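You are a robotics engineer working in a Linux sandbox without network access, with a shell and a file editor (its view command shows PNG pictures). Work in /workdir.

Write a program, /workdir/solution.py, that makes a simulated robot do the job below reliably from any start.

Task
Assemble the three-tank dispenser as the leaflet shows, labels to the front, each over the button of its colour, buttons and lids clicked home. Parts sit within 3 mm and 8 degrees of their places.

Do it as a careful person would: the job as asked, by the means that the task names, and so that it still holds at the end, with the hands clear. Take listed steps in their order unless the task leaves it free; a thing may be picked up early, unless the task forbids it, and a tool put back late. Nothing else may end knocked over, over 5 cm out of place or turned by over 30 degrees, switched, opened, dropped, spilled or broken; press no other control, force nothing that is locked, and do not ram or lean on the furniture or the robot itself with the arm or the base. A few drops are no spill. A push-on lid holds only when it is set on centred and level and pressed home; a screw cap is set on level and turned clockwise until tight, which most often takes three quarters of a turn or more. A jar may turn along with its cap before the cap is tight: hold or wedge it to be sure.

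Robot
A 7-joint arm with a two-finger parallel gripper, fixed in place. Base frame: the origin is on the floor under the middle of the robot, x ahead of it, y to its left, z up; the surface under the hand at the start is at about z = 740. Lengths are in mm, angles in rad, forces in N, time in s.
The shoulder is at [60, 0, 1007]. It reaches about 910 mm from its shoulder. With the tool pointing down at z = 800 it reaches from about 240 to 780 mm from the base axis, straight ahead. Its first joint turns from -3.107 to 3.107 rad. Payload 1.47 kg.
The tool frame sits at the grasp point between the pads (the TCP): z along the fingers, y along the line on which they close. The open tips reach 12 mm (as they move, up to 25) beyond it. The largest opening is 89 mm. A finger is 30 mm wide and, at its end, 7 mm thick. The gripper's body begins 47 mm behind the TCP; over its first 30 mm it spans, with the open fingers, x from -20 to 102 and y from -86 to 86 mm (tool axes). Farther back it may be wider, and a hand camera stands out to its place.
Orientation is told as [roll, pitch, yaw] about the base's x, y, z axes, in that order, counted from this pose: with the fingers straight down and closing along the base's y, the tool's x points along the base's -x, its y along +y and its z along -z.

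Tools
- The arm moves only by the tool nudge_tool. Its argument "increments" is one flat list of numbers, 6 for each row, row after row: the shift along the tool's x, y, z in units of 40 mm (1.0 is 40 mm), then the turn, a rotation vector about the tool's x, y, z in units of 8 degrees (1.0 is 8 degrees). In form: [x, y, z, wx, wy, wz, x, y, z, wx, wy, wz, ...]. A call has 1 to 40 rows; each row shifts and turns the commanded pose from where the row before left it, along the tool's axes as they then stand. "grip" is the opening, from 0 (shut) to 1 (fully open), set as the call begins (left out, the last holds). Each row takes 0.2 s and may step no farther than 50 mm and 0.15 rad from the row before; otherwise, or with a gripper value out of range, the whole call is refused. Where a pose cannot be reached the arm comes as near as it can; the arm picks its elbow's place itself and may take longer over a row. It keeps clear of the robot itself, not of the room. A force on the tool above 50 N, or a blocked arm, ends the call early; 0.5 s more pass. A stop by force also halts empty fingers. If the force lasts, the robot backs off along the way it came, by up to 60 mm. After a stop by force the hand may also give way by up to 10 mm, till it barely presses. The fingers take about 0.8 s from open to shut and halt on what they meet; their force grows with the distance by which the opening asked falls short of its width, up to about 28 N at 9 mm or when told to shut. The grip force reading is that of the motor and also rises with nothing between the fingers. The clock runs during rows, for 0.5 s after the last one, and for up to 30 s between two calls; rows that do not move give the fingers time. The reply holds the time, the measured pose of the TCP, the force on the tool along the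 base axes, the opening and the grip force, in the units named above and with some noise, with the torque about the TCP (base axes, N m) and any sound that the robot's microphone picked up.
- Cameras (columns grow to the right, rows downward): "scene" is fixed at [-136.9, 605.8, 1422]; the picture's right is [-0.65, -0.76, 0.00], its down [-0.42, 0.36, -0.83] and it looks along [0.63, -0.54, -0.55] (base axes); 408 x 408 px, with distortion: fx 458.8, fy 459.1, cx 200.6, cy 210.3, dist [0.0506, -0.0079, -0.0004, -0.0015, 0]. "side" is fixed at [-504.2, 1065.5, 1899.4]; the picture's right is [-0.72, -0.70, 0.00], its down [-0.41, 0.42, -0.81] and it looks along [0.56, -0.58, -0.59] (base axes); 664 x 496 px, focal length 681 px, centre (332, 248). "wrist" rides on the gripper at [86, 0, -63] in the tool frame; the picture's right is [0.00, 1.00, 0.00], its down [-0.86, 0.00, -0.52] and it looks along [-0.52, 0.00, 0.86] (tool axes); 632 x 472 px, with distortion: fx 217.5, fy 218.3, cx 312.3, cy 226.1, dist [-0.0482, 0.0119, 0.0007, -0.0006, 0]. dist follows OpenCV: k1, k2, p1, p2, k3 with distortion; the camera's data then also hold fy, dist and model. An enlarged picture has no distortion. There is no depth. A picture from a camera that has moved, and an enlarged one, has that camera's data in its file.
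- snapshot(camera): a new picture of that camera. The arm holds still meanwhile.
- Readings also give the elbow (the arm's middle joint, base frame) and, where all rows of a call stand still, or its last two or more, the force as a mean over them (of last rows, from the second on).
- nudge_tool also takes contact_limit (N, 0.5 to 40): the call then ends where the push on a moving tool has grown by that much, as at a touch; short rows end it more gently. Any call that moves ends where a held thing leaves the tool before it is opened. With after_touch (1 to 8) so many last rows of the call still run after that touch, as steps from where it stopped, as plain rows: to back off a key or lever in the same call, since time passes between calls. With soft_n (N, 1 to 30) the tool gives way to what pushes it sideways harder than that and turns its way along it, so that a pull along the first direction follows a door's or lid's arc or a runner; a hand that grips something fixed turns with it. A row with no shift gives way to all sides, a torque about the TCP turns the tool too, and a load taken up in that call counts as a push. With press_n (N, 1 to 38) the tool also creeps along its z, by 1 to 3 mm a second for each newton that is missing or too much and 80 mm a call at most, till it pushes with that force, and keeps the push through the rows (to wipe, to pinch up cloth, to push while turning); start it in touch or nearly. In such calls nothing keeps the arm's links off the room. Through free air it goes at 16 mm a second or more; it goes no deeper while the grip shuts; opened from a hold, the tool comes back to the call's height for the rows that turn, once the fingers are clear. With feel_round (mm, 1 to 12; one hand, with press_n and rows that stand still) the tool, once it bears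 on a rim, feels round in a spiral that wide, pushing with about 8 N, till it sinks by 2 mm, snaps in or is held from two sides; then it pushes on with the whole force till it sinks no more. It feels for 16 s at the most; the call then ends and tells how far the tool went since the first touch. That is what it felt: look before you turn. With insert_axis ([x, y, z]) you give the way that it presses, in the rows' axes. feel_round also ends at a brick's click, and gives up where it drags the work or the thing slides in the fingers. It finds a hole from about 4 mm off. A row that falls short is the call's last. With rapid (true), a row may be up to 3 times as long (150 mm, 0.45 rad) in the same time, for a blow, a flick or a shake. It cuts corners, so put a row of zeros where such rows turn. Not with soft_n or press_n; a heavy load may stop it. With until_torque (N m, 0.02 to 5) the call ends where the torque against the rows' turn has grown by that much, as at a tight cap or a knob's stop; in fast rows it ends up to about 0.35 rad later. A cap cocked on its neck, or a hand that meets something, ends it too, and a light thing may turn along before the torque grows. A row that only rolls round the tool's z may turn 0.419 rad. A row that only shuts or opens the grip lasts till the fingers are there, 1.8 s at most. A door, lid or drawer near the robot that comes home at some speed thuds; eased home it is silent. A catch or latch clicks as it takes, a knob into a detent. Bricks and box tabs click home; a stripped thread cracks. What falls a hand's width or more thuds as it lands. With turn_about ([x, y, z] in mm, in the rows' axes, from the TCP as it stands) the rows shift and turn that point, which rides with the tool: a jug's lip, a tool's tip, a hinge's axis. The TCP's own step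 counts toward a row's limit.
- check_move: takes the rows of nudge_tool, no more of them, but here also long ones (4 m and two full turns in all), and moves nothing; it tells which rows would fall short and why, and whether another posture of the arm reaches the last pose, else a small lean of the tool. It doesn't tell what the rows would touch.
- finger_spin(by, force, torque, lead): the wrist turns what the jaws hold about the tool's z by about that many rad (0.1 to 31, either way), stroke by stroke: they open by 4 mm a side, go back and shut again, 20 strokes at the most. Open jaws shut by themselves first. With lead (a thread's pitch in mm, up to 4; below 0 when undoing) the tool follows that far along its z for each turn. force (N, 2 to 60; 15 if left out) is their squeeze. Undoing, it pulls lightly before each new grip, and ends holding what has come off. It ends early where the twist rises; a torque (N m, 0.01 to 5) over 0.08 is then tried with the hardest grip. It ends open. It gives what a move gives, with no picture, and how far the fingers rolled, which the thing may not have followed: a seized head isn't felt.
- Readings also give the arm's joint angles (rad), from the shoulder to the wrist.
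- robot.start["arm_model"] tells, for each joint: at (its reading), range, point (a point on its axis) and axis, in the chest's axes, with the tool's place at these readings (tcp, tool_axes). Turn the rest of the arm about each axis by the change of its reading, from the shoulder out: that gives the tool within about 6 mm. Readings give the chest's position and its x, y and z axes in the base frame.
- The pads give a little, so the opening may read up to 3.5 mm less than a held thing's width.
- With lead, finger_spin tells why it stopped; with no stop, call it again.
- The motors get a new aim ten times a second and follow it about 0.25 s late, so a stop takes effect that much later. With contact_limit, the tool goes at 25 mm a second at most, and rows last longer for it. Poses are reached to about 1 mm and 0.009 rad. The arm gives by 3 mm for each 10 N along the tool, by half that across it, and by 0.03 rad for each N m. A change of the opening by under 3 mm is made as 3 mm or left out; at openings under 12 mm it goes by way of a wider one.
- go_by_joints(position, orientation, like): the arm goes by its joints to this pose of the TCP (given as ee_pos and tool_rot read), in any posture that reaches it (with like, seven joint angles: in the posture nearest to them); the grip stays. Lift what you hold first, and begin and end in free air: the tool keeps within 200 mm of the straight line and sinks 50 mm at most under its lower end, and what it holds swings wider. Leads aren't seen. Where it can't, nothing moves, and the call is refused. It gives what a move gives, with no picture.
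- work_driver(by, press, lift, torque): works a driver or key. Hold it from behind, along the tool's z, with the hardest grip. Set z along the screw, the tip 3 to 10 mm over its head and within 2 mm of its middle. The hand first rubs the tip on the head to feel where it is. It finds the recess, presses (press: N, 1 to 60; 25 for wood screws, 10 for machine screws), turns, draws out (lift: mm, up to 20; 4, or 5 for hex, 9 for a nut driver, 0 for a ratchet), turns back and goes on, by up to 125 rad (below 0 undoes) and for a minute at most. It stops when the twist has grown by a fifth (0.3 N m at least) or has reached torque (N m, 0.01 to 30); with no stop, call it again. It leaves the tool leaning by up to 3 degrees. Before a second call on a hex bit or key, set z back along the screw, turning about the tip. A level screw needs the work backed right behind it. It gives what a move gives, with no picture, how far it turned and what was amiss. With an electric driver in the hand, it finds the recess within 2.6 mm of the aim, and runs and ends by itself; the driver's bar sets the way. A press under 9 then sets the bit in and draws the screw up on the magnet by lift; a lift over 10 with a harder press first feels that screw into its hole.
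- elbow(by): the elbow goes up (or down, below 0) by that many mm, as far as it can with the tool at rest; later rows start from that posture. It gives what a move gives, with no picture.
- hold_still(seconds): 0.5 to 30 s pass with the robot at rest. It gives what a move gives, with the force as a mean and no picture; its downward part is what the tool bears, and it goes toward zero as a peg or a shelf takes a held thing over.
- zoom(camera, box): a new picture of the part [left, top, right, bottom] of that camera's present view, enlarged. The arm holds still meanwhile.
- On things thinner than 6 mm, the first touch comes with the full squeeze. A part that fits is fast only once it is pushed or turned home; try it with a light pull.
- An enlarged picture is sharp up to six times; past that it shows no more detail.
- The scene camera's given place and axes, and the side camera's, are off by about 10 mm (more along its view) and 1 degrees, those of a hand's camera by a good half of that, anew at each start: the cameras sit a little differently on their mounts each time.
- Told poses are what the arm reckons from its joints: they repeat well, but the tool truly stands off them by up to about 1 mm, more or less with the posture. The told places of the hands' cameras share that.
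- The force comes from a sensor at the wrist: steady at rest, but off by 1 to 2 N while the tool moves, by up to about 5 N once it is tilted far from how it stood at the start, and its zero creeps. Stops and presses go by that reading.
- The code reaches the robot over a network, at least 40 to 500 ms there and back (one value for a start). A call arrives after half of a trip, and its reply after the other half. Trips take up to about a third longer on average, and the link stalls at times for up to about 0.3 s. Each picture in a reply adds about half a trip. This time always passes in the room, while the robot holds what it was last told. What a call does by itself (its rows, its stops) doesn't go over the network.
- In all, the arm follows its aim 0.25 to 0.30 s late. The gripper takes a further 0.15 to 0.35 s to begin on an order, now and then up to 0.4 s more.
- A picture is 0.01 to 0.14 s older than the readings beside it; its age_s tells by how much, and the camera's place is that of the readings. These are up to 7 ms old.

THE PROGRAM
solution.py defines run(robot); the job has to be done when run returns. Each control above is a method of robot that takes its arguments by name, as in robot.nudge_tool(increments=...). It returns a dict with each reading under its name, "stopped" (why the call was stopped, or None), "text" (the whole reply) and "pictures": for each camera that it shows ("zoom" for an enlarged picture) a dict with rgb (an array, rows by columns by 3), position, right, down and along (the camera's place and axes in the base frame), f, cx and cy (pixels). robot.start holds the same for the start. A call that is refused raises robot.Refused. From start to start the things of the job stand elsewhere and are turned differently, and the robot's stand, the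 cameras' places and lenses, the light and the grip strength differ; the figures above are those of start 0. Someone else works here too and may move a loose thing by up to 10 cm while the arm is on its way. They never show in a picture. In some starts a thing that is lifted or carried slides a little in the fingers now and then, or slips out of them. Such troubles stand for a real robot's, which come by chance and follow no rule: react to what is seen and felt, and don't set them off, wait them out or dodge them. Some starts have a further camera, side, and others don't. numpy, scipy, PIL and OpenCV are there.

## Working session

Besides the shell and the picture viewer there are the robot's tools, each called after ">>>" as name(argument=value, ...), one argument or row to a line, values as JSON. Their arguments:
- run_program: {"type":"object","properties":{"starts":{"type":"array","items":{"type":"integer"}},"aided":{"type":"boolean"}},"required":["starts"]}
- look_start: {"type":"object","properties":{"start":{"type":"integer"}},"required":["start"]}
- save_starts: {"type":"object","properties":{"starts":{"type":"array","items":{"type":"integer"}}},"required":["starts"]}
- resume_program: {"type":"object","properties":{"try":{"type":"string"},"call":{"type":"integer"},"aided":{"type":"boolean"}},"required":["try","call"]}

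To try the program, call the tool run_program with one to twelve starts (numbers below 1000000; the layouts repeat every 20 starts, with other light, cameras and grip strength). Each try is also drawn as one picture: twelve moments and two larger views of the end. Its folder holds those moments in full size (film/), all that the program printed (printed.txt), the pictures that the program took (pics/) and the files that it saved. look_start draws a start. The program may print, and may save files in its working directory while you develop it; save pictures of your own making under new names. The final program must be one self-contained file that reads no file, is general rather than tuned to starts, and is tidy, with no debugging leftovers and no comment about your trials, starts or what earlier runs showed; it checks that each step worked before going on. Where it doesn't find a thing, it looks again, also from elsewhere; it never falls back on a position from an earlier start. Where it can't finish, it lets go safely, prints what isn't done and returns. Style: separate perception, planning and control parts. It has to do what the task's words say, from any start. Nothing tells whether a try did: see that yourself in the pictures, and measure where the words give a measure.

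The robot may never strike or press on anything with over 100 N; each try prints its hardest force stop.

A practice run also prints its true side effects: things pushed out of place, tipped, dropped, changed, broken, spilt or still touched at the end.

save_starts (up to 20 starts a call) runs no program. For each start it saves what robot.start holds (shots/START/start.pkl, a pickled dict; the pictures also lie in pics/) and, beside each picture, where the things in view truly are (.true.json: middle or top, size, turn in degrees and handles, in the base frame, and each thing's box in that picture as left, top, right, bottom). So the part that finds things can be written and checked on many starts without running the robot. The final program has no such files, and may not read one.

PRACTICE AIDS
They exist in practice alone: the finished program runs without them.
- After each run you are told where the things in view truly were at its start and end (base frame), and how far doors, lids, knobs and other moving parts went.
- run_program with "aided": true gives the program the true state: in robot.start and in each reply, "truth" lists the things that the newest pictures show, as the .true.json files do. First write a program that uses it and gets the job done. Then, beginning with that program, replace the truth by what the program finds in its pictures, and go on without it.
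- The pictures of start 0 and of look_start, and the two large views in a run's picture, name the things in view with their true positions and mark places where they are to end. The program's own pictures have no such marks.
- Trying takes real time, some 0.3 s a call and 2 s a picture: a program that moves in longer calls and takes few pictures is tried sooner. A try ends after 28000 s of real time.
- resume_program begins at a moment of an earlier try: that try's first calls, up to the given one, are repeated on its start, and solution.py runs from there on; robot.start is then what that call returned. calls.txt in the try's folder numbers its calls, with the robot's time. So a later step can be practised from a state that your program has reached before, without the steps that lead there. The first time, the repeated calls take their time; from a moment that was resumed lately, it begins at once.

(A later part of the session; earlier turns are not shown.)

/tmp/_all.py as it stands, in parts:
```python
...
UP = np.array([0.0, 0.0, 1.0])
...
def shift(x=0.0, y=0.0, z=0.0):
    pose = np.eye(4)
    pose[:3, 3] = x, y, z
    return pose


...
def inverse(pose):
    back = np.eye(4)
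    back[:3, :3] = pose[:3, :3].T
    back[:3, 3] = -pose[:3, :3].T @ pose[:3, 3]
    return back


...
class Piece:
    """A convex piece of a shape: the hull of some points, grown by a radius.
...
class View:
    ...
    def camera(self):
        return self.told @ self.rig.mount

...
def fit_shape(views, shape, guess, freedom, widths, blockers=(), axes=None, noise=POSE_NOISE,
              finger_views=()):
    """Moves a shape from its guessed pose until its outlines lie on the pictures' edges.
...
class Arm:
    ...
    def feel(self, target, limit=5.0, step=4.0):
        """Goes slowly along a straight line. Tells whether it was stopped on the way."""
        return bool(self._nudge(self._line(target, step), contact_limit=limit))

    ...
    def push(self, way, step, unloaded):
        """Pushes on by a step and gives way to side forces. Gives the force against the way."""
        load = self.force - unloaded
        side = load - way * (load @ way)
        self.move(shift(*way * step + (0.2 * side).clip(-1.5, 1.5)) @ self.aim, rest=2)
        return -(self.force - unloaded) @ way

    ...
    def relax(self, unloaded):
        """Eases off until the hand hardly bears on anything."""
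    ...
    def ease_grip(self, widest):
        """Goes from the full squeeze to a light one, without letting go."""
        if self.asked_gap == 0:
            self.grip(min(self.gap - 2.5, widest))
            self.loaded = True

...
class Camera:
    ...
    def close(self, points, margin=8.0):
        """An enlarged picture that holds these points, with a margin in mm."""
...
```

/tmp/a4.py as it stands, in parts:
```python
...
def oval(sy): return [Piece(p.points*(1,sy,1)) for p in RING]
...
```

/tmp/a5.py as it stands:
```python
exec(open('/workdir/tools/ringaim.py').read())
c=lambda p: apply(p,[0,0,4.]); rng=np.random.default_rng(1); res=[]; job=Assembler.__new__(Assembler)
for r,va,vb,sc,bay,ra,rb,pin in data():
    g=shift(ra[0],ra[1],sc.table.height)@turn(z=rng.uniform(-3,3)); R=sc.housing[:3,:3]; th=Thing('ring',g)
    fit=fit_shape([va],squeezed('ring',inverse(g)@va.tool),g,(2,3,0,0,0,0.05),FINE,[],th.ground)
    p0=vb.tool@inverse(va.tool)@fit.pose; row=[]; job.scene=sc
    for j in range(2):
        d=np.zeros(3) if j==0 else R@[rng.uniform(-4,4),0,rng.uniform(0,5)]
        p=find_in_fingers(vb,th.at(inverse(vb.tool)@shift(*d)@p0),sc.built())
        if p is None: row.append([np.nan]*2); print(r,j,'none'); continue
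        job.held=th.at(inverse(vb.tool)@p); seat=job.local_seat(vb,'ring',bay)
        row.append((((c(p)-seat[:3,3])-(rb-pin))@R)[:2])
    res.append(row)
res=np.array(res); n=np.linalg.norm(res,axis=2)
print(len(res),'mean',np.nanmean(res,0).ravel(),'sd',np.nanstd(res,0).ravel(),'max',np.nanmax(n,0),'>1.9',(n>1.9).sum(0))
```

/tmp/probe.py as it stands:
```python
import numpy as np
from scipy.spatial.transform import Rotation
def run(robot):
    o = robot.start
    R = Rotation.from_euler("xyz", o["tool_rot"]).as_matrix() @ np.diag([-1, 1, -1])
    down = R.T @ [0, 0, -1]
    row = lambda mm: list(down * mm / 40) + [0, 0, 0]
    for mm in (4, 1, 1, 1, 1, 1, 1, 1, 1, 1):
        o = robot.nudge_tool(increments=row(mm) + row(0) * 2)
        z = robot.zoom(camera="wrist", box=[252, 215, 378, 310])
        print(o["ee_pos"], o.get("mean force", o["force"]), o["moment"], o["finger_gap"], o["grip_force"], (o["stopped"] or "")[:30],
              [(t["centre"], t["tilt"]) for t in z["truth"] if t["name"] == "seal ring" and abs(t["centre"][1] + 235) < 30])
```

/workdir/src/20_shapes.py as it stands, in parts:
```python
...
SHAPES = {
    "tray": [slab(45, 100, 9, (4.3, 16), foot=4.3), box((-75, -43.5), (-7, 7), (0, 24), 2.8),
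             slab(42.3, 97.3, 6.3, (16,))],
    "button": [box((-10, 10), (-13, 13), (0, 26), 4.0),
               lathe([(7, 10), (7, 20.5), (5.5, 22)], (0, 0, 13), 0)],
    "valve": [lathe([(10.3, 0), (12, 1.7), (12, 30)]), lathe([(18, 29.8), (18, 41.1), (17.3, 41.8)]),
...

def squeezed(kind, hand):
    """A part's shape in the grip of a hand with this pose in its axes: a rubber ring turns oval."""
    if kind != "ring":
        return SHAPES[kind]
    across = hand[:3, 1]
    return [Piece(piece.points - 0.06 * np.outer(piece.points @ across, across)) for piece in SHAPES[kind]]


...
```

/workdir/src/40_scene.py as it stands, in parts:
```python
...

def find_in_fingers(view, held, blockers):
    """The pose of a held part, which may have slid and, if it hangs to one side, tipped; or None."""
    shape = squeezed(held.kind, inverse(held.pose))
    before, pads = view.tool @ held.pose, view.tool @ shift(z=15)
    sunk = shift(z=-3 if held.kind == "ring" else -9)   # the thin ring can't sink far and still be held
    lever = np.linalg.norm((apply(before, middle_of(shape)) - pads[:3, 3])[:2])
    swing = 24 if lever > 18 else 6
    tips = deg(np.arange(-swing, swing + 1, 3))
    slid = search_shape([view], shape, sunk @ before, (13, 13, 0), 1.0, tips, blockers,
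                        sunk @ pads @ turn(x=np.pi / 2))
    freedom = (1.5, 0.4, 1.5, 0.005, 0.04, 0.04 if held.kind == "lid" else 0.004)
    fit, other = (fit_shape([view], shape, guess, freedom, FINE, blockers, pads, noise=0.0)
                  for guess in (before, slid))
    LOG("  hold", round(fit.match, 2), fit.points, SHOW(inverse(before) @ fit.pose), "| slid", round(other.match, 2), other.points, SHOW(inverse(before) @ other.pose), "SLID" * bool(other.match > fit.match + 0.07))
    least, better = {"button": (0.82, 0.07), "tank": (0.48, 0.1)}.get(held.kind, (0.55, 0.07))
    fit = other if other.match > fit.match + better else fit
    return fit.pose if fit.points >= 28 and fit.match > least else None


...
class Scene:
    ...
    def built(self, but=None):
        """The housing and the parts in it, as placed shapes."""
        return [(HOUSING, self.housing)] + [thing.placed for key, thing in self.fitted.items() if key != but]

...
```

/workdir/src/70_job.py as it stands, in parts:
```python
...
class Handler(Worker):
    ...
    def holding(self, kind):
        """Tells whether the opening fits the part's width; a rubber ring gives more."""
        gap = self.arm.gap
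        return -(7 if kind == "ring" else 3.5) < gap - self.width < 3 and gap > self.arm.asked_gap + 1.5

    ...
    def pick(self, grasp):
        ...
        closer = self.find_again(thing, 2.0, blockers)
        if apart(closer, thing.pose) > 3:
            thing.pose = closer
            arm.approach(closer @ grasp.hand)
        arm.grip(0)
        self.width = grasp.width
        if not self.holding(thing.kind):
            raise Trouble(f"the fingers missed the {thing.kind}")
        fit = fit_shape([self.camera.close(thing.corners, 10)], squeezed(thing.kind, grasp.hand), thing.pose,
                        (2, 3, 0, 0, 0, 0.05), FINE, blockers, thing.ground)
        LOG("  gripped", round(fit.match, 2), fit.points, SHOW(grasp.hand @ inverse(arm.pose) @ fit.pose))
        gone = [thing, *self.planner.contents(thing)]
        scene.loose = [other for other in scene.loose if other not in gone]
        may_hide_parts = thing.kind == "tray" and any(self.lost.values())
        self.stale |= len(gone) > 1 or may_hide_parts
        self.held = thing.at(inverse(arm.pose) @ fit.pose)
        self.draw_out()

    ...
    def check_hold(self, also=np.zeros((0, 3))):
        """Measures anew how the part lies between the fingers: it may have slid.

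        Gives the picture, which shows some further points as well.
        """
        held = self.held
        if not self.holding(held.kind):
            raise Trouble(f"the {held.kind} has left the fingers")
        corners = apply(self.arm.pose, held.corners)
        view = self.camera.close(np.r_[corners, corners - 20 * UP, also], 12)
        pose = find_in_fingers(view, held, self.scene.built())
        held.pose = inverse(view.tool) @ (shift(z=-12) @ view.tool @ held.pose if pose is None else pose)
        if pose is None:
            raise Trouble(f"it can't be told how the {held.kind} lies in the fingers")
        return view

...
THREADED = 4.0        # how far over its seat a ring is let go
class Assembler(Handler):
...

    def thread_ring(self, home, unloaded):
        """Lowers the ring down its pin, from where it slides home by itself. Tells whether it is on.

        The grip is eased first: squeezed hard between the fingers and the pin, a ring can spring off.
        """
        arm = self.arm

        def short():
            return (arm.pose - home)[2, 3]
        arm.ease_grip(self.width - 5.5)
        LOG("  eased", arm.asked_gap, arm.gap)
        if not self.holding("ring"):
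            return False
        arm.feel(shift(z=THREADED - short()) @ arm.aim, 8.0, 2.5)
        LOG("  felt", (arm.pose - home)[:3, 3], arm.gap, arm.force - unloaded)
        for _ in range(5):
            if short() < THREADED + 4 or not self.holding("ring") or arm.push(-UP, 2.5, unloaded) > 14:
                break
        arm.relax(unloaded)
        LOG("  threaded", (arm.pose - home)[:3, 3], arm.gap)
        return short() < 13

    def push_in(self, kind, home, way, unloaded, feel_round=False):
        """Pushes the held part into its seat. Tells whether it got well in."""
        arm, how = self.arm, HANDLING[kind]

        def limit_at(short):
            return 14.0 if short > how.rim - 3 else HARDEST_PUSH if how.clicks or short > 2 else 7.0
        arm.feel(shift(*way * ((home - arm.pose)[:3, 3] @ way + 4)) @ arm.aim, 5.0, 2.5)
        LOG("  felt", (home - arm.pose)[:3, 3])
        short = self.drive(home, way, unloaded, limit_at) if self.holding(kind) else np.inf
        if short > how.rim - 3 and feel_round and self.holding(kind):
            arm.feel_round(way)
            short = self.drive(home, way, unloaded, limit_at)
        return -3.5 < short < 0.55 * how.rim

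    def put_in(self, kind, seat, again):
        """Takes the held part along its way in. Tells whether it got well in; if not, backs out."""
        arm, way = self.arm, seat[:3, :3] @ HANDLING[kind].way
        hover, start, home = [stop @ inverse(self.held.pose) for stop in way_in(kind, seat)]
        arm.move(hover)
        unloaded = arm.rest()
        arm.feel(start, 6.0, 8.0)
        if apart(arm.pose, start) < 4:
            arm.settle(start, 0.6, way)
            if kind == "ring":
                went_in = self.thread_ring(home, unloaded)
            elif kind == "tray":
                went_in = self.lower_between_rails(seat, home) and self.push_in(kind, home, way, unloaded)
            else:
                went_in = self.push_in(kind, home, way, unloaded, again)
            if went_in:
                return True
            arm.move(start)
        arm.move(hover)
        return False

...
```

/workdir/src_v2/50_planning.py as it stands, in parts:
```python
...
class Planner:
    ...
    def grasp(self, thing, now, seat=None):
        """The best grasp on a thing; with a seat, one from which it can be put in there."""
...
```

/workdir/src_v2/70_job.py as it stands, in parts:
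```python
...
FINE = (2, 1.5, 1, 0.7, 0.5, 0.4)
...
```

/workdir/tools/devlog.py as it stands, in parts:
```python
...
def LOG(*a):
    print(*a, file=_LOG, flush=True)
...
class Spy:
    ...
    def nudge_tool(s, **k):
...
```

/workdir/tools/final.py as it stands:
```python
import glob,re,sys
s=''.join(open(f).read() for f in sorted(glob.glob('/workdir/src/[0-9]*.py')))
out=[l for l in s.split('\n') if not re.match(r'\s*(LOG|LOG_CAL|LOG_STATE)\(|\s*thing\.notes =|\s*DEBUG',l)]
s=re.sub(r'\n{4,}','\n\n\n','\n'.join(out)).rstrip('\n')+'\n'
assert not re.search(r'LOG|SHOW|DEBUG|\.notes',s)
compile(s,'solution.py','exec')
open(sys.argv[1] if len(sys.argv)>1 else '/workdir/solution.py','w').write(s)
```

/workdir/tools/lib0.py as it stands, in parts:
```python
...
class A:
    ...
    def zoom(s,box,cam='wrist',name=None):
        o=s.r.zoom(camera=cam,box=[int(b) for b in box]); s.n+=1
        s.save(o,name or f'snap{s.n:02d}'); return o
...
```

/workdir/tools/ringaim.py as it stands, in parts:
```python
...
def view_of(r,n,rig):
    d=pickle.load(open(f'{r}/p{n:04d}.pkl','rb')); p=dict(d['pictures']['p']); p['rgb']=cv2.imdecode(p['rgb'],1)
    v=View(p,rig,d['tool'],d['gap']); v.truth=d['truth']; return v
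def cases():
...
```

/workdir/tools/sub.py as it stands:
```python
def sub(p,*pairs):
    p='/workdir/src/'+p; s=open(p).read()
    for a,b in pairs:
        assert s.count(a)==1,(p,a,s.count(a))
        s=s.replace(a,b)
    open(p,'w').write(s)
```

>>> resume_program(
  try="045_start52",
  call=375,
  aided=true,
)

```text
start 52: the program ran to its end; ended at 596 s after 20 calls; force stops 0; side effects: triple seal1 is still touched; picture: runs/049_start52/film.png
truly, at the start (base frame, mm): drip tray middle [463.0, 167.0, 752.0], turned -92.0 degrees; valve middle [699.0, -180.0, 770.0], turned 148.0 degrees; seal ring middle [471.0, -193.0, 744.0], turned 100.0 degrees; green label tank middle [597.0, 206.0, 785.0], turned -93.0 degrees; valve middle [455.0, -257.0, 770.0], turned -26.0 degrees; seal ring middle [633.0, 110.0, 744.0], turned 23.0 degrees; yellow label tank middle [646.0, 29.0, 785.0], turned -108.0 degrees; valve middle [429.0, -623.0, 770.0], turned -117.0 degrees; seal ring middle [461.0, -6.0, 744.0], turned 45.0 degrees; pink label tank middle [578.0, 330.0, 785.0], turned -118.0 degrees; green push button middle [413.0, -419.0, 753.0], turned -86.0 degrees; tank lid middle [553.0, -359.0, 752.0], turned -124.0 degrees; yellow push button middle [400.0, -529.0, 753.0], turned -100.0 degrees; tank lid middle [504.0, -454.0, 752.0], turned -100.0 degrees; pink push button middle [396.0, -306.0, 753.0], turned -110.0 degrees; tank lid middle [486.0, -549.0, 752.0], turned -116.0 degrees
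truly, at the end (base frame, mm): drip tray middle [566.0, -155.0, 757.0], turned -90.0 degrees; valve middle [600.0, -235.0, 838.0], turned 133.0 degrees; seal ring middle [599.0, -156.0, 854.0], turned 84.0 degrees; green label tank middle [597.0, 206.0, 785.0], turned -93.0 degrees; valve middle [599.0, -75.0, 838.0], turned 146.0 degrees; seal ring middle [598.0, -235.0, 870.0], turned -38.0 degrees; yellow label tank middle [646.0, 29.0, 785.0], turned -108.0 degrees; valve middle [599.0, -156.0, 838.0], turned -79.0 degrees; seal ring middle [599.0, -75.0, 854.0], turned 15.0 degrees; pink label tank middle [578.0, 330.0, 785.0], turned -118.0 degrees; green push button middle [560.0, -75.0, 824.0], turned -90.0 degrees; tank lid middle [553.0, -359.0, 752.0], turned -124.0 degrees; yellow push button middle [560.0, -155.0, 824.0], turned -90.0 degrees; tank lid middle [504.0, -454.0, 752.0], turned -100.0 degrees; pink push button middle [560.0, -235.0, 824.0], turned -90.0 degrees; tank lid middle [486.0, -549.0, 752.0], turned -116.0 degrees
[596.4, -235.5, 896.0] [0.21, 0.18, 0.28] [-0.02, 0.03, 0.01] 29.6 11.9  [([597.0, -236.0, 875.0], 0)]
[596.4, -235.4, 896.1] [0.16, 0.23, 0.26] [-0.02, 0.03, 0.01] 29.6 11.8  [([597.0, -236.0, 875.0], 0)]
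[596.3, -235.2, 894.3] [0.08, 0.18, 0.1] [-0.02, 0.01, 0.02] 29.6 11.6  [([597.0, -236.0, 873.0], 0)]
[596.3, -235.3, 893.2] [-0.09, 0.29, 0.35] [-0.02, -0.02, 0.01] 29.6 11.9  [([597.0, -236.0, 872.0], 0)]
[596.5, -235.3, 892.8] [0.07, 0.2, 1.38] [-0.02, -0.06, 0.02] 29.6 12.0  [([597.0, -236.0, 872.0], 0)]
[596.6, -235.3, 892.7] [-0.09, 0.38, 2.62] [-0.02, -0.07, 0.02] 29.6 12.2  [([598.0, -236.0, 872.0], 0)]
[596.8, -235.3, 892.4] [-0.06, 0.53, 3.82] [-0.03, -0.07, 0.02] 29.6 11.3  [([598.0, -236.0, 871.0], 0)]
[597.5, -235.3, 891.5] [-0.17, 0.79, 4.56] [0.01, -0.07, 0.02] 29.6 12.1  [([598.0, -236.0, 870.0], 2)]
[597.3, -235.2, 891.4] [1.21, 0.34, 4.97] [-0.02, -0.08, 0.01] 29.6 11.9  [([598.0, -235.0, 870.0], 3)]
[597.5, -235.2, 891.2] [-0.47, 1.87, 6.99] [0.03, -0.05, 0.02] 29.6 11.4  [([598.0, -235.0, 870.0], 3)]
```

```bash
cd /workdir; cp solution.py /tmp/probe.py; cp /tmp/final_v2.py solution.py
```

```text
(no output)
```

```bash
cd /workdir; cat > solution.py <<'EOF'
import numpy as np
from scipy.spatial.transform import Rotation
def run(robot):
    o = robot.start
    R = Rotation.from_euler("xyz", o["tool_rot"]).as_matrix() @ np.diag([-1, 1, -1])
    row = lambda v: list(R.T @ np.array(v, float) / 40) + [0, 0, 0]
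    ring = lambda: [(t["centre"], t["tilt"]) for t in robot.zoom(camera="wrist", box=[252, 215, 378, 310])["truth"]
                    if t["name"] == "seal ring" and abs(t["centre"][1] + 235) < 30]
    top = np.array(o["ee_pos"])
    for dx, dy in ((3, 0), (2, 0), (4, 0), (3, 1.2), (1.2, 0), (4.8, 0), (3, -2), (0.5, 0), (5.6, 0), (0, 0), (-1, 0), (3, 3.2)):
        for _ in range(3):
            d = top + [dx, dy, 0] - o["ee_pos"]
            o = robot.nudge_tool(increments=(row([0, 0, d[2] / 4]) * 4 + row([0.7 * d[0], 0.7 * d[1], 0]) + row([0, 0, 0]) * 2))
        zero, before = np.array(o["mean force"]), ring()
        o = robot.nudge_tool(increments=row([0, 0, -1.5]) * 13, contact_limit=3.0)
        log = [(round(o["ee_pos"][2] - 875, 1), round(o["force"][2] - zero[2], 1))]
        for _ in range(8):
            load = np.array(o.get("mean force", o["force"])) - zero
            if o["ee_pos"][2] - 875 < 9 or load[2] > 6 or o["finger_gap"] < 27: break
            o = robot.nudge_tool(increments=row([*(0.2 * load[:2]), -1.5]) + row([0, 0, 0]) * 2)
            log.append((round(o["ee_pos"][2] - 875, 1), round(o["mean force"][2] - zero[2], 1)))
        print((dx, dy), before, " ".join(f"{a}/{b}" for a, b in log), o["finger_gap"], ring())
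        if o["finger_gap"] < 27: break
EOF
```

```text
(no output)
```

>>> resume_program(
  try="045_start52",
  call=375,
  aided=true,
)

```text
start 52: the program ran to its end; ended at 753 s after 120 calls; force stops 0; side effects: triple seal1 is still touched; picture: runs/050_start52/film.png
truly, at the start (base frame, mm): drip tray middle [463.0, 167.0, 752.0], turned -92.0 degrees; valve middle [699.0, -180.0, 770.0], turned 148.0 degrees; seal ring middle [471.0, -193.0, 744.0], turned 100.0 degrees; green label tank middle [597.0, 206.0, 785.0], turned -93.0 degrees; valve middle [455.0, -257.0, 770.0], turned -26.0 degrees; seal ring middle [633.0, 110.0, 744.0], turned 23.0 degrees; yellow label tank middle [646.0, 29.0, 785.0], turned -108.0 degrees; valve middle [429.0, -623.0, 770.0], turned -117.0 degrees; seal ring middle [461.0, -6.0, 744.0], turned 45.0 degrees; pink label tank middle [578.0, 330.0, 785.0], turned -118.0 degrees; green push button middle [413.0, -419.0, 753.0], turned -86.0 degrees; tank lid middle [553.0, -359.0, 752.0], turned -124.0 degrees; yellow push button middle [400.0, -529.0, 753.0], turned -100.0 degrees; tank lid middle [504.0, -454.0, 752.0], turned -100.0 degrees; pink push button middle [396.0, -306.0, 753.0], turned -110.0 degrees; tank lid middle [486.0, -549.0, 752.0], turned -116.0 degrees
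truly, at the end (base frame, mm): drip tray middle [566.0, -155.0, 757.0], turned -90.0 degrees; valve middle [599.0, -235.0, 838.0], turned 124.0 degrees; seal ring middle [599.0, -156.0, 854.0], turned 84.0 degrees; green label tank middle [597.0, 206.0, 785.0], turned -93.0 degrees; valve middle [599.0, -75.0, 838.0], turned 146.0 degrees; seal ring middle [600.0, -234.0, 870.0], turned -39.0 degrees; yellow label tank middle [646.0, 29.0, 785.0], turned -108.0 degrees; valve middle [599.0, -156.0, 838.0], turned -79.0 degrees; seal ring middle [599.0, -75.0, 854.0], turned 15.0 degrees; pink label tank middle [578.0, 330.0, 785.0], turned -118.0 degrees; green push button middle [560.0, -75.0, 824.0], turned -90.0 degrees; tank lid middle [553.0, -359.0, 752.0], turned -124.0 degrees; yellow push button middle [560.0, -155.0, 824.0], turned -90.0 degrees; tank lid middle [504.0, -454.0, 752.0], turned -100.0 degrees; pink push button middle [560.0, -235.0, 824.0], turned -90.0 degrees; tank lid middle [486.0, -549.0, 752.0], turned -116.0 degrees
(3, 0) [([600.0, -236.0, 879.0], 0)] 16.1/-0.2 14.7/-0.1 12.8/0.0 11.9/0.1 9.7/0.3 8.9/0.3 31.6 [([600.0, -236.0, 863.0], 0)]
(2, 0) [([599.0, -236.0, 879.0], 0)] 15.5/-0.4 14.5/-0.1 12.2/0.0 11.4/0.2 9.5/0.5 8.7/0.4 31.6 [([599.0, -236.0, 863.0], 0)]
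(4, 0) [([601.0, -236.0, 879.0], 0)] 16.1/0.3 16.0/2.4 15.9/5.8 15.7/7.5 31.6 [([601.0, -236.0, 870.0], 1)]
(3, 1.2) [([600.0, -234.0, 879.0], 1)] 15.4/-0.2 14.3/-0.1 12.4/-0.1 11.2/0.1 9.1/-0.2 8.3/-0.4 31.6 [([600.0, -235.0, 862.0], 1)]
(1.2, 0) [([598.0, -235.0, 879.0], 4)] 16.9/0.3 16.9/1.9 16.4/4.3 11.9/0.9 10.7/0.6 9.8/0.7 7.7/0.3 31.6 [([599.0, -236.0, 862.0], 2)]
(4.8, 0) [([602.0, -235.0, 879.0], 2)] 16.6/0.2 16.5/1.8 15.4/3.8 15.3/5.7 15.2/7.2 31.6 [([602.0, -236.0, 869.0], 5)]
(3, -2) [([600.0, -237.0, 879.0], 5)] 16.1/0.5 16.1/2.2 16.0/5.5 15.6/6.8 31.6 [([600.0, -237.0, 870.0], 4)]
(0.5, 0) [([597.0, -236.0, 880.0], 5)] 16.8/0.5 16.5/1.5 16.3/3.4 15.5/5.2 11.6/0.2 9.6/0.2 8.2/0.6 31.6 [([599.0, -235.0, 862.0], 2)]
(5.6, 0) [([602.0, -236.0, 879.0], 2)] 17.3/0.9 17.1/2.0 17.0/4.3 16.7/7.0 31.6 [([602.0, -236.0, 871.0], 3)]
(0, 0) [([597.0, -236.0, 879.0], 3)] 18.2/1.0 18.2/2.5 18.1/6.1 31.6 [([597.0, -236.0, 872.0], 3)]
(-1, 0) [([596.0, -235.0, 879.0], 3)] 18.1/0.5 18.1/2.0 18.1/5.8 18.0/7.0 31.6 [([596.0, -236.0, 872.0], 2)]
(3, 3.2) [([599.0, -233.0, 879.0], 2)] 16.1/0.6 15.9/2.2 15.9/4.0 15.1/6.4 31.6 [([600.0, -234.0, 870.0], 2)]
```

```bash
cd /workdir; cp solution.py /tmp/probe2.py; cp /tmp/final_v2.py solution.py
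```

```text
(no output)
```

```bash
cd /workdir; cat > /tmp/e.py <<'EOF'
exec(open('/workdir/tools/sub.py').read())
sub('20_shapes.py',
('''def squeezed(kind, hand):
    """A part's shape in the grip of a hand with this pose in its axes: a rubber ring turns oval."""
    if kind != "ring":
        return SHAPES[kind]
    across = hand[:3, 1]
    return [Piece(piece.points - 0.06 * np.outer(piece.points @ across, across)) for piece in SHAPES[kind]]
''','''def squeezed(kind, hand, gap):
    """A part's shape in a hand with this opening and this pose in its axes: a rubber ring turns oval."""
    if kind != "ring":
        return SHAPES[kind]
    across, squash = hand[:3, 1], np.clip((31.5 - gap) / 45, 0, 0.08)
    return [Piece(piece.points - squash * np.outer(piece.points @ across, across)) for piece in SHAPES[kind]]
'''))
sub('40_scene.py',
('def find_in_fingers(view, held, blockers):','def find_in_fingers(view, held, gap, blockers):'),
('squeezed(held.kind, inverse(held.pose))','squeezed(held.kind, inverse(held.pose), gap)'))
s=open('/workdir/src/70_job.py').read()
a=s.index('    def thread_ring('); b=s.index('    def push_in(')
sub('70_job.py',
('''        fit = fit_shape([self.camera.close(thing.corners, 10)], squeezed(thing.kind, grasp.hand), thing.pose,
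                        (2, 3, 0, 0, 0, 0.05), FINE, blockers, thing.ground)
''','''        fit = fit_shape([self.camera.close(thing.corners, 10)], squeezed(thing.kind, grasp.hand, arm.gap),
                        thing.pose, (2, 3, 0, 0, 0, 0.05), FINE, blockers, thing.ground)
'''),
('find_in_fingers(view, held, self.scene.built())','find_in_fingers(view, held, self.arm.gap, self.scene.built())'),
('self.thread_ring(home, unloaded)','self.thread_ring(home, unloaded, again)'),
(s[a:b],'''    def thread_ring(self, home, unloaded, again):
        """Lowers the ring down its pin, from where it slides home by itself. Tells whether it is on.

        A squeezed ring springs out of the fingers if it is forced. So the grip is eased, and the push is
        light until the pin shows by spreading the fingers, or the aim has been measured again.
        """
        arm = self.arm

        def short():
            return (arm.pose - home)[2, 3]
        arm.ease_grip(self.width - 5.5)
        eased = arm.gap
        LOG("  eased", arm.asked_gap, arm.gap)
        arm.feel(shift(z=THREADED - short()) @ arm.aim, 3.0, 1.5)
        LOG("  felt", (arm.pose - home)[:3, 3], arm.gap, arm.force - unloaded)
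        for _ in range(14):
            if short() < THREADED + 3.5 or not self.holding("ring"):
                break
            force = arm.push(-UP, 1.5 if short() > 14 else 3.0, unloaded)
            if force > (13 if again or arm.gap > eased + 1 else 6):
                break
        arm.relax(unloaded)
        LOG("  threaded", (arm.pose - home)[:3, 3], arm.gap)
        return short() < 13

'''))
EOF
python3 /tmp/e.py
sed -i "s/v.truth=d\['truth'\]; return v/v.truth=d['truth']; v.g=d['gap']; return v/" tools/ringaim.py
sed -i "s/inverse(g)@va.tool)/inverse(g)@va.tool,va.g)/; s/@p0),sc.built())/@p0),vb.g,sc.built())/" /tmp/a5.py; python3 /tmp/a5.py 2>&1 | tail -4
python3 tools/resume.py runs/033_start42 288 3; tools/build.sh tools/devlog.py /tmp/res.py
```

```text
123 mean [ 0.02 -0.13 -0.22 -0.13] sd [0.55 0.4  0.98 0.4 ] max [1.43 4.1 ] >1.9 [0 5]
```

>>> resume_program(
  try="033_start42",
  call=288,
  aided=true,
)

```text
start 42: the program ran to its end; ended at 627 s after 127 calls; force stops 0; side effects: none; picture: runs/051_start42/film.png
truly, at the start (base frame, mm): drip tray middle [307.0, 252.0, 752.0], turned -59.0 degrees; valve middle [315.0, -27.0, 770.0], turned 100.0 degrees; seal ring middle [577.0, -86.0, 744.0], turned 58.0 degrees; green label tank middle [584.0, 242.0, 785.0], turned -65.0 degrees; valve middle [570.0, -169.0, 770.0], turned -135.0 degrees; seal ring middle [588.0, 92.0, 744.0], turned -34.0 degrees; yellow label tank middle [500.0, 160.0, 785.0], turned -101.0 degrees; valve middle [442.0, -432.0, 770.0], turned 145.0 degrees; seal ring middle [562.0, 28.0, 744.0], turned 58.0 degrees; pink label tank middle [519.0, 337.0, 785.0], turned 105.0 degrees; green push button middle [252.0, -317.0, 753.0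], turned -89.0 degrees; tank lid middle [345.0, -246.0, 752.0], turned -162.0 degrees; yellow push button middle [242.0, -372.0, 753.0], turned -103.0 degrees; tank lid middle [431.0, -336.0, 752.0], turned -80.0 degrees; pink push button middle [311.0, -310.0, 753.0], turned -94.0 degrees; tank lid middle [337.0, -374.0, 752.0], turned -76.0 degrees
truly, at the end (base frame, mm): drip tray middle [416.0, -55.0, 757.0], turned -90.0 degrees; valve middle [450.0, 25.0, 838.0], turned -111.0 degrees; seal ring middle [450.0, -56.0, 854.0], turned -2.0 degrees; green label tank middle [584.0, 242.0, 785.0], turned -65.0 degrees; valve middle [449.0, -135.0, 838.0], turned 180.0 degrees; seal ring middle [449.0, -135.0, 854.0], turned -77.0 degrees; yellow label tank middle [500.0, 160.0, 785.0], turned -101.0 degrees; valve middle [450.0, -56.0, 838.0], turned 162.0 degrees; seal ring middle [450.0, 25.0, 854.0], turned 118.0 degrees; pink label tank middle [519.0, 337.0, 785.0], turned 105.0 degrees; green push button middle [410.0, 25.0, 824.0], turned -90.0 degrees; tank lid middle [345.0, -246.0, 752.0], turned -162.0 degrees; yellow push button middle [410.0, -55.0, 824.0], turned -90.0 degrees; tank lid middle [431.0, -336.0, 752.0], turned -80.0 degrees; pink push button middle [410.0, -135.0, 824.0], turned -90.0 degrees; tank lid middle [337.0, -374.0, 752.0], turned -76.0 degrees
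10 done
```

```bash
cd /workdir; cp /tmp/final_v2.py solution.py; r=$(ls -d runs/0*_start42 | tail -1); echo $r; grep -E "gripped|hold|valve 0|eased|felt|threaded|TROUBLE|CRASH|placed" $r/log.txt | cut -c1-170; awk '/  eased/,/  threaded/' $r/log.txt | grep '^#' | sed -E 's/.*-> ([0-9.]+) (\[[^]]*\]).* F (\[[^]]*\]).* gap ([0-9.]+).*/\1 \2 \3 \4/'
```

```text
runs/051_start42
  gripped 0.88 215 [ 0.88  0.08  0.05 -0.11  0.06 -0.05]
  hold 0.88 158 [ 0.01 -0.14 -0.33 -0.07 -0.49 -0.  ] | slid 0.88 158 [ 0.   -0.15 -0.32 -0.06 -0.48 -0.  ] 
  valve 0.83 66 [ 0.3   0.37  0.   -0.   -0.    0.  ]
  eased 26.3 30.0
  felt [-0.36 -0.01  4.71] 31.9 [0.24 0.17 0.25]
  threaded [-0.36 -0.01  4.71] 31.9
  placed ring (0.73, 1.0, -0.66, 0.02) 232 [-0.43  0.42  0.84  0.15 -0.19 -0.04] True
  gripped 0.9 218 [-0.02 -0.32 -0.8  -0.11  0.08  0.07]
  hold 0.82 152 [ 0.24  0.17 -0.26  0.   -0.17 -0.  ] | slid 0.81 152 [ 1.76  0.2  -1.43  0.02 -1.18 -0.  ] 
  valve 0.84 98 [ 0.24 -0.32  0.    0.    0.    0.  ]
  eased 26.3 30.0
  felt [ 0.55 -0.12 15.29] 30.0 [ 0.28 -0.53 -0.1 ]
  threaded [-0.05 -0.32  6.49] 31.9
  placed ring (0.62, 1.0, -0.53, 0.02) 227 [-0.22 -0.76  0.48  0.55  0.94 -0.08] True
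  gripped 0.94 207 [ 0.31 -0.05 -1.95 -0.12  0.29 -0.76]
  hold 0.85 151 [-0.07 -0.02 -0.07 -0.05 -0.14 -0.01] | slid 0.84 151 [ 0.91  0.03 -1.01 -0.04 -1.08 -0.01] 
  valve 0.85 79 [-0.15  0.15  0.   -0.   -0.    0.  ]
  eased 25.4 29.6
  felt [-0.43  0.13  3.36] 31.3 [-0.26  0.56  0.47]
  threaded [-0.43  0.13  3.36] 31.3
  placed ring (0.58, 1.0, -0.63, 0.02) 209 [-0.44 -0.25 -0.87 -0.78  2.12 -0.1 ] True
541.1 [449.3, 24.7, 880.4] [0.1, 0.1, 0.3] 31.9
581.7 [450.5, -56.0, 893.4] [0.0, -0.3, 0.1] 30.0
582.9 [449.5, -56.0, 892.3] [0.2, 0.05, 0.72] 31.3
584.2 [449.6, -55.9, 891.1] [-0.03, -0.18, 0.56] 31.9
585.5 [449.8, -56.0, 887.7] [0.11, -0.12, 0.24] 31.9
586.7 [449.9, -56.2, 884.6] [-0.19, -0.27, 0.26] 31.9
624.0 [449.0, -135.2, 880.7] [-0.4, 0.1, 0.7] 31.3
```

```bash
cd /workdir; rm -rf src_v8; cp -r src src_v8; python3 tools/final.py; cp solution.py /tmp/final.py; cp solution.py /tmp/final_v3.py; python3 /tmp/u.py; awk 'length>110{print FILENAME": "FNR": "length}' solution.py; grep -nE "open\(|pickle|truth|print\(" solution.py; diff /tmp/final_v2.py solution.py | grep -c '^[<>]'
```

```text
unused def run
undefined set()
unused attrs set()
786:    def footprint(self, placed, height, grow=0.0):
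799:        layer = self.layer(height) * ~self.footprint(known, 2.0, 2.0) * ~self.footprint(known, height, 2.0)
2577:        print("Nothing is done: the table was not found.", trouble)
2583:        print("Stopped:", trouble)
2588:    print("Not done: " + ", ".join(missing) if missing else "The dispenser is assembled.")
48
```

>>> run_program(
  starts=[58,59,60,61,62,63],
)

```text
start 58: the program ran to its end; ended at 855 s after 583 calls; force stops 0; side effects: none; picture: runs/052_start58/film.png
truly, at the start (base frame, mm): drip tray middle [387.0, 162.0, 752.0], turned 75.0 degrees; valve middle [564.0, -427.0, 770.0], turned 55.0 degrees; seal ring middle [691.0, 5.0, 744.0], turned -24.0 degrees; green label tank middle [686.0, 144.0, 785.0], turned -73.0 degrees; valve middle [656.0, -159.0, 770.0], turned -137.0 degrees; seal ring middle [461.0, 349.0, 744.0], turned 87.0 degrees; yellow label tank middle [523.0, 138.0, 785.0], turned -65.0 degrees; valve middle [533.0, -562.0, 770.0], turned 36.0 degrees; seal ring middle [696.0, 212.0, 744.0], turned 18.0 degrees; pink label tank middle [549.0, 271.0, 785.0], turned -65.0 degrees; green push button middle [419.0, -247.0, 753.0], turned -95.0 degrees; tank lid middle [398.0, -176.0, 752.0], turned -126.0 degrees; yellow push button middle [374.0, -367.0, 753.0], turned -55.0 degrees; tank lid middle [492.0, -294.0, 752.0], turned -73.0 degrees; pink push button middle [405.0, -297.0, 753.0], turned -68.0 degrees; tank lid middle [433.0, -478.0, 752.0], turned -54.0 degrees
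truly, at the end (base frame, mm): drip tray middle [516.0, -105.0, 757.0], turned -90.0 degrees; valve middle [550.0, -25.0, 838.0], turned 55.0 degrees; seal ring middle [550.0, -106.0, 854.0], turned 7.0 degrees; green label tank middle [551.0, -25.0, 903.0], turned -90.0 degrees; valve middle [550.0, -186.0, 838.0], turned -16.0 degrees; seal ring middle [551.0, -25.0, 854.0], turned 15.0 degrees; yellow label tank middle [550.0, -106.0, 903.0], turned -90.0 degrees; valve middle [550.0, -106.0, 838.0], turned 51.0 degrees; seal ring middle [550.0, -186.0, 854.0], turned 63.0 degrees; pink label tank middle [551.0, -186.0, 903.0], turned -90.0 degrees; green push button middle [510.0, -25.0, 824.0], turned -90.0 degrees; tank lid middle [551.0, -25.0, 954.0], turned 0.0 degrees; yellow push button middle [510.0, -105.0, 824.0], turned -90.0 degrees; tank lid middle [550.0, -106.0, 954.0], turned -91.0 degrees; pink push button middle [510.0, -185.0, 824.0], turned -90.0 degrees; tank lid middle [551.0, -186.0, 954.0], turned -90.0 degrees
The dispenser is assembled.

start 59: the program ran to its end; ended at 828 s after 587 calls; force stops 0; side effects: none; picture: runs/052_start59/film.png
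truly, at the start (base frame, mm): drip tray middle [499.0, -22.0, 752.0], turned 52.0 degrees; valve middle [334.0, -178.0, 770.0], turned -108.0 degrees; seal ring middle [460.0, -401.0, 744.0], turned 140.0 degrees; green label tank middle [675.0, -236.0, 785.0], turned -128.0 degrees; valve middle [173.0, -539.0, 770.0], turned 100.0 degrees; seal ring middle [639.0, -91.0, 744.0], turned -26.0 degrees; yellow label tank middle [500.0, -199.0, 785.0], turned -136.0 degrees; valve middle [411.0, -463.0, 770.0], turned -86.0 degrees; seal ring middle [716.0, -71.0, 744.0], turned 66.0 degrees; pink label tank middle [736.0, -165.0, 785.0], turned -11.0 degrees; green push button middle [73.0, -385.0, 753.0], turned -121.0 degrees; tank lid middle [218.0, -408.0, 752.0], turned -132.0 degrees; yellow push button middle [27.0, -416.0, 753.0], turned -106.0 degrees; tank lid middle [137.0, -468.0, 752.0], turned -112.0 degrees; pink push button middle [161.0, -371.0, 753.0], turned -123.0 degrees; tank lid middle [33.0, -545.0, 752.0], turned -71.0 degrees
truly, at the end (base frame, mm): drip tray middle [362.0, -297.0, 757.0], turned -135.0 degrees; valve middle [385.0, -322.0, 838.0], turned -95.0 degrees; seal ring middle [328.0, -378.0, 854.0], turned 20.0 degrees; green label tank middle [442.0, -265.0, 903.0], turned -136.0 degrees; valve middle [442.0, -265.0, 838.0], turned 174.0 degrees; seal ring middle [442.0, -264.0, 854.0], turned -28.0 degrees; yellow label tank middle [386.0, -322.0, 903.0], turned -135.0 degrees; valve middle [328.0, -378.0, 838.0], turned -146.0 degrees; seal ring middle [385.0, -322.0, 854.0], turned 64.0 degrees; pink label tank middle [328.0, -378.0, 903.0], turned -135.0 degrees; green push button middle [414.0, -237.0, 824.0],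 turned -135.0 degrees; tank lid middle [328.0, -378.0, 954.0], turned -135.0 degrees; yellow push button middle [357.0, -293.0, 824.0], turned -135.0 degrees; tank lid middle [442.0, -265.0, 954.0], turned -46.0 degrees; pink push button middle [300.0, -350.0, 824.0], turned -135.0 degrees; tank lid middle [386.0, -322.0, 954.0], turned 45.0 degrees
The dispenser is assembled.

start 60: the program ran to its end; ended at 974 s after 674 calls; force stops 0; side effects: none; picture: runs/052_start60/film.png
truly, at the start (base frame, mm): drip tray middle [389.0, 252.0, 752.0], turned -90.0 degrees; valve middle [565.0, -281.0, 770.0], turned -42.0 degrees; seal ring middle [609.0, 182.0, 744.0], turned -131.0 degrees; green label tank middle [624.0, 259.0, 785.0], turned -110.0 degrees; valve middle [444.0, -61.0, 770.0], turned -110.0 degrees; seal ring middle [650.0, 98.0, 744.0], turned -12.0 degrees; yellow label tank middle [508.0, 134.0, 785.0], turned -65.0 degrees; valve middle [359.0, -106.0, 770.0], turned 175.0 degrees; seal ring middle [433.0, 106.0, 744.0], turned 165.0 degrees; pink label tank middle [541.0, 374.0, 785.0], turned -121.0 degrees; green push button middle [387.0, -326.0, 753.0], turned -69.0 degrees; tank lid middle [385.0, -176.0, 752.0], turned -136.0 degrees; yellow push button middle [443.0, -314.0, 753.0], turned -86.0 degrees; tank lid middle [492.0, -243.0, 752.0], turned -107.0 degrees; pink push button middle [422.0, -248.0, 753.0], turned -103.0 degrees; tank lid middle [439.0, -430.0, 752.0], turned 105.0 degrees
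truly, at the end (base frame, mm): drip tray middle [516.0, -55.0, 757.0], turned -90.0 degrees; valve middle [550.0, 25.0, 838.0], turned 18.0 degrees; seal ring middle [550.0, -54.0, 854.0], turned 125.0 degrees; green label tank middle [551.0, 25.0, 903.0], turned -90.0 degrees; valve middle [550.0, -135.0, 838.0], turned -18.0 degrees; seal ring middle [550.0, 25.0, 854.0], turned 15.0 degrees; yellow label tank middle [551.0, -55.0, 903.0], turned -90.0 degrees; valve middle [550.0, -55.0, 838.0], turned -79.0 degrees; seal ring middle [550.0, -135.0, 854.0], turned 61.0 degrees; pink label tank middle [550.0, -136.0, 903.0], turned -90.0 degrees; green push button middle [510.0, 25.0, 824.0], turned -90.0 degrees; tank lid middle [551.0, -55.0, 954.0], turned -180.0 degrees; yellow push button middle [510.0, -55.0, 824.0], turned -90.0 degrees; tank lid middle [550.0, -136.0, 954.0], turned 179.0 degrees; pink push button middle [510.0, -135.0, 824.0], turned -90.0 degrees; tank lid middle [551.0, 25.0, 954.0], turned 180.0 degrees
The dispenser is assembled.

start 61: the program ran to its end; ended at 1079 s after 708 calls; force stops 0; side effects: none; picture: runs/052_start61/film.png
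truly, at the start (base frame, mm): drip tray middle [465.0, 166.0, 752.0], turned -123.0 degrees; valve middle [486.0, -112.0, 770.0], turned 154.0 degrees; seal ring middle [740.0, 2.0, 744.0], turned 137.0 degrees; green label tank middle [660.0, 223.0, 785.0], turned -108.0 degrees; valve middle [619.0, -278.0, 770.0], turned 161.0 degrees; seal ring middle [729.0, 81.0, 744.0], turned 6.0 degrees; yellow label tank middle [618.0, 123.0, 785.0], turned -77.0 degrees; valve middle [678.0, -90.0, 770.0], turned -132.0 degrees; seal ring middle [523.0, 344.0, 744.0], turned -174.0 degrees; pink label tank middle [595.0, 339.0, 785.0], turned 62.0 degrees; green push button middle [465.0, -384.0, 753.0], turned -86.0 degrees; tank lid middle [498.0, -238.0, 752.0], turned -98.0 degrees; yellow push button middle [388.0, -316.0, 753.0], turned -85.0 degrees; tank lid middle [529.0, -337.0, 752.0], turned -104.0 degrees; pink push button middle [428.0, -257.0, 753.0], turned -66.0 degrees; tank lid middle [560.0, -420.0, 752.0], turned -118.0 degrees
truly, at the end (base frame, mm): drip tray middle [566.0, -55.0, 757.0], turned -90.0 degrees; valve middle [600.0, 25.0, 838.0], turned -57.0 degrees; seal ring middle [600.0, -135.0, 854.0], turned 76.0 degrees; green label tank middle [600.0, 25.0, 903.0], turned -89.0 degrees; valve middle [600.0, -56.0, 838.0], turned 145.0 degrees; seal ring middle [600.0, -56.0, 854.0], turned 50.0 degrees; yellow label tank middle [600.0, -56.0, 903.0], turned -91.0 degrees; valve middle [600.0, -135.0, 838.0], turned -132.0 degrees; seal ring middle [600.0, 24.0, 854.0], turned -174.0 degrees; pink label tank middle [601.0, -135.0, 903.0], turned -90.0 degrees; green push button middle [560.0, 25.0, 824.0], turned -90.0 degrees;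 tank lid middle [600.0, -56.0, 954.0], turned -91.0 degrees; yellow push button middle [560.0, -55.0, 824.0], turned -90.0 degrees; tank lid middle [600.0, 25.0, 954.0], turned 1.0 degrees; pink push button middle [560.0, -135.0, 824.0], turned -90.0 degrees; tank lid middle [601.0, -135.0, 954.0], turned -180.0 degrees
The dispenser is assembled.

start 62: the program ran to its end; ended at 941 s after 607 calls; force stops 0; side effects: none; picture: runs/052_start62/film.png
truly, at the start (base frame, mm): drip tray middle [306.0, 252.0, 752.0], turned -59.0 degrees; valve middle [315.0, -27.0, 770.0], turned 100.0 degrees; seal ring middle [577.0, -86.0, 744.0], turned 58.0 degrees; green label tank middle [584.0, 242.0, 785.0], turned -65.0 degrees; valve middle [570.0, -169.0, 770.0], turned -135.0 degrees; seal ring middle [588.0, 92.0, 744.0], turned -34.0 degrees; yellow label tank middle [500.0, 160.0, 785.0], turned -101.0 degrees; valve middle [442.0, -431.0, 770.0], turned 145.0 degrees; seal ring middle [562.0, 28.0, 744.0], turned 58.0 degrees; pink label tank middle [519.0, 337.0, 785.0], turned 105.0 degrees; green push button middle [252.0, -317.0, 753.0], turned -89.0 degrees; tank lid middle [345.0, -246.0, 752.0], turned -162.0 degrees; yellow push button middle [243.0, -372.0, 753.0], turned -102.0 degrees; tank lid middle [431.0, -335.0, 752.0], turned -80.0 degrees; pink push button middle [311.0, -310.0, 753.0], turned -94.0 degrees; tank lid middle [337.0, -374.0, 752.0], turned -76.0 degrees
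truly, at the end (base frame, mm): drip tray middle [416.0, -54.0, 757.0], turned -90.0 degrees; valve middle [450.0, 24.0, 838.0], turned 57.0 degrees; seal ring middle [450.0, -56.0, 854.0], turned -3.0 degrees; green label tank middle [450.0, 24.0, 903.0], turned -90.0 degrees; valve middle [450.0, -136.0, 838.0], turned -166.0 degrees; seal ring middle [450.0, -136.0, 854.0], turned -76.0 degrees; yellow label tank middle [450.0, -56.0, 903.0], turned -90.0 degrees; valve middle [450.0, -56.0, 838.0], turned 160.0 degrees; seal ring middle [450.0, 24.0, 854.0], turned 119.0 degrees; pink label tank middle [450.0, -136.0, 903.0], turned -90.0 degrees; green push button middle [410.0, 25.0, 824.0], turned -90.0 degrees; tank lid middle [450.0, 24.0, 954.0], turned -90.0 degrees; yellow push button middle [410.0, -55.0, 824.0], turned -90.0 degrees; tank lid middle [450.0, -56.0, 954.0], turned -90.0 degrees; pink push button middle [410.0, -135.0, 824.0], turned -90.0 degrees; tank lid middle [450.0, -136.0, 954.0], turned -90.0 degrees
The dispenser is assembled.

start 63: the program ran to its end; ended at 1264 s after 739 calls; force stops 0; side effects: none; picture: runs/052_start63/film.png
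truly, at the start (base frame, mm): drip tray middle [417.0, 374.0, 752.0], turned 67.0 degrees; valve middle [516.0, -446.0, 770.0], turned 100.0 degrees; seal ring middle [358.0, 147.0, 744.0], turned -113.0 degrees; green label tank middle [558.0, 285.0, 785.0], turned -84.0 degrees; valve middle [384.0, 54.0, 770.0], turned -15.0 degrees; seal ring middle [677.0, 201.0, 744.0], turned -118.0 degrees; yellow label tank middle [543.0, 195.0, 785.0], turned 70.0 degrees; valve middle [564.0, -292.0, 770.0], turned 11.0 degrees; seal ring middle [670.0, 279.0, 744.0], turned 148.0 degrees; pink label tank middle [648.0, 390.0, 785.0], turned 152.0 degrees; green push button middle [445.0, -209.0, 753.0], turned -95.0 degrees; tank lid middle [549.0, -219.0, 752.0], turned -126.0 degrees; yellow push button middle [347.0, -343.0, 753.0], turned -107.0 degrees; tank lid middle [447.0, -300.0, 752.0], turned -65.0 degrees; pink push button middle [345.0, -235.0, 753.0], turned -114.0 degrees; tank lid middle [408.0, -411.0, 752.0], turned -102.0 degrees
truly, at the end (base frame, mm): drip tray middle [516.0, -5.0, 757.0], turned -90.0 degrees; valve middle [550.0, -85.0, 838.0], turned -163.0 degrees; seal ring middle [550.0, 75.0, 854.0], turned -98.0 degrees; green label tank middle [550.0, 74.0, 903.0], turned -90.0 degrees; valve middle [550.0, -6.0, 838.0], turned -176.0 degrees; seal ring middle [550.0, -86.0, 854.0], turned -165.0 degrees; yellow label tank middle [550.0, -5.0, 903.0], turned -89.0 degrees; valve middle [550.0, 74.0, 838.0], turned 71.0 degrees; seal ring middle [550.0, -6.0, 854.0], turned 105.0 degrees; pink label tank middle [551.0, -85.0, 903.0], turned -90.0 degrees; green push button middle [510.0, 75.0, 824.0], turned -90.0 degrees; tank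 lid middle [551.0, -85.0, 954.0], turned 180.0 degrees; yellow push button middle [510.0, -5.0, 824.0], turned -90.0 degrees; tank lid middle [550.0, -5.0, 954.0], turned -89.0 degrees; pink push button middle [510.0, -85.0, 824.0], turned -90.0 degrees; tank lid middle [550.0, 74.0, 954.0], turned 0.0 degrees
The dispenser is assembled.
```

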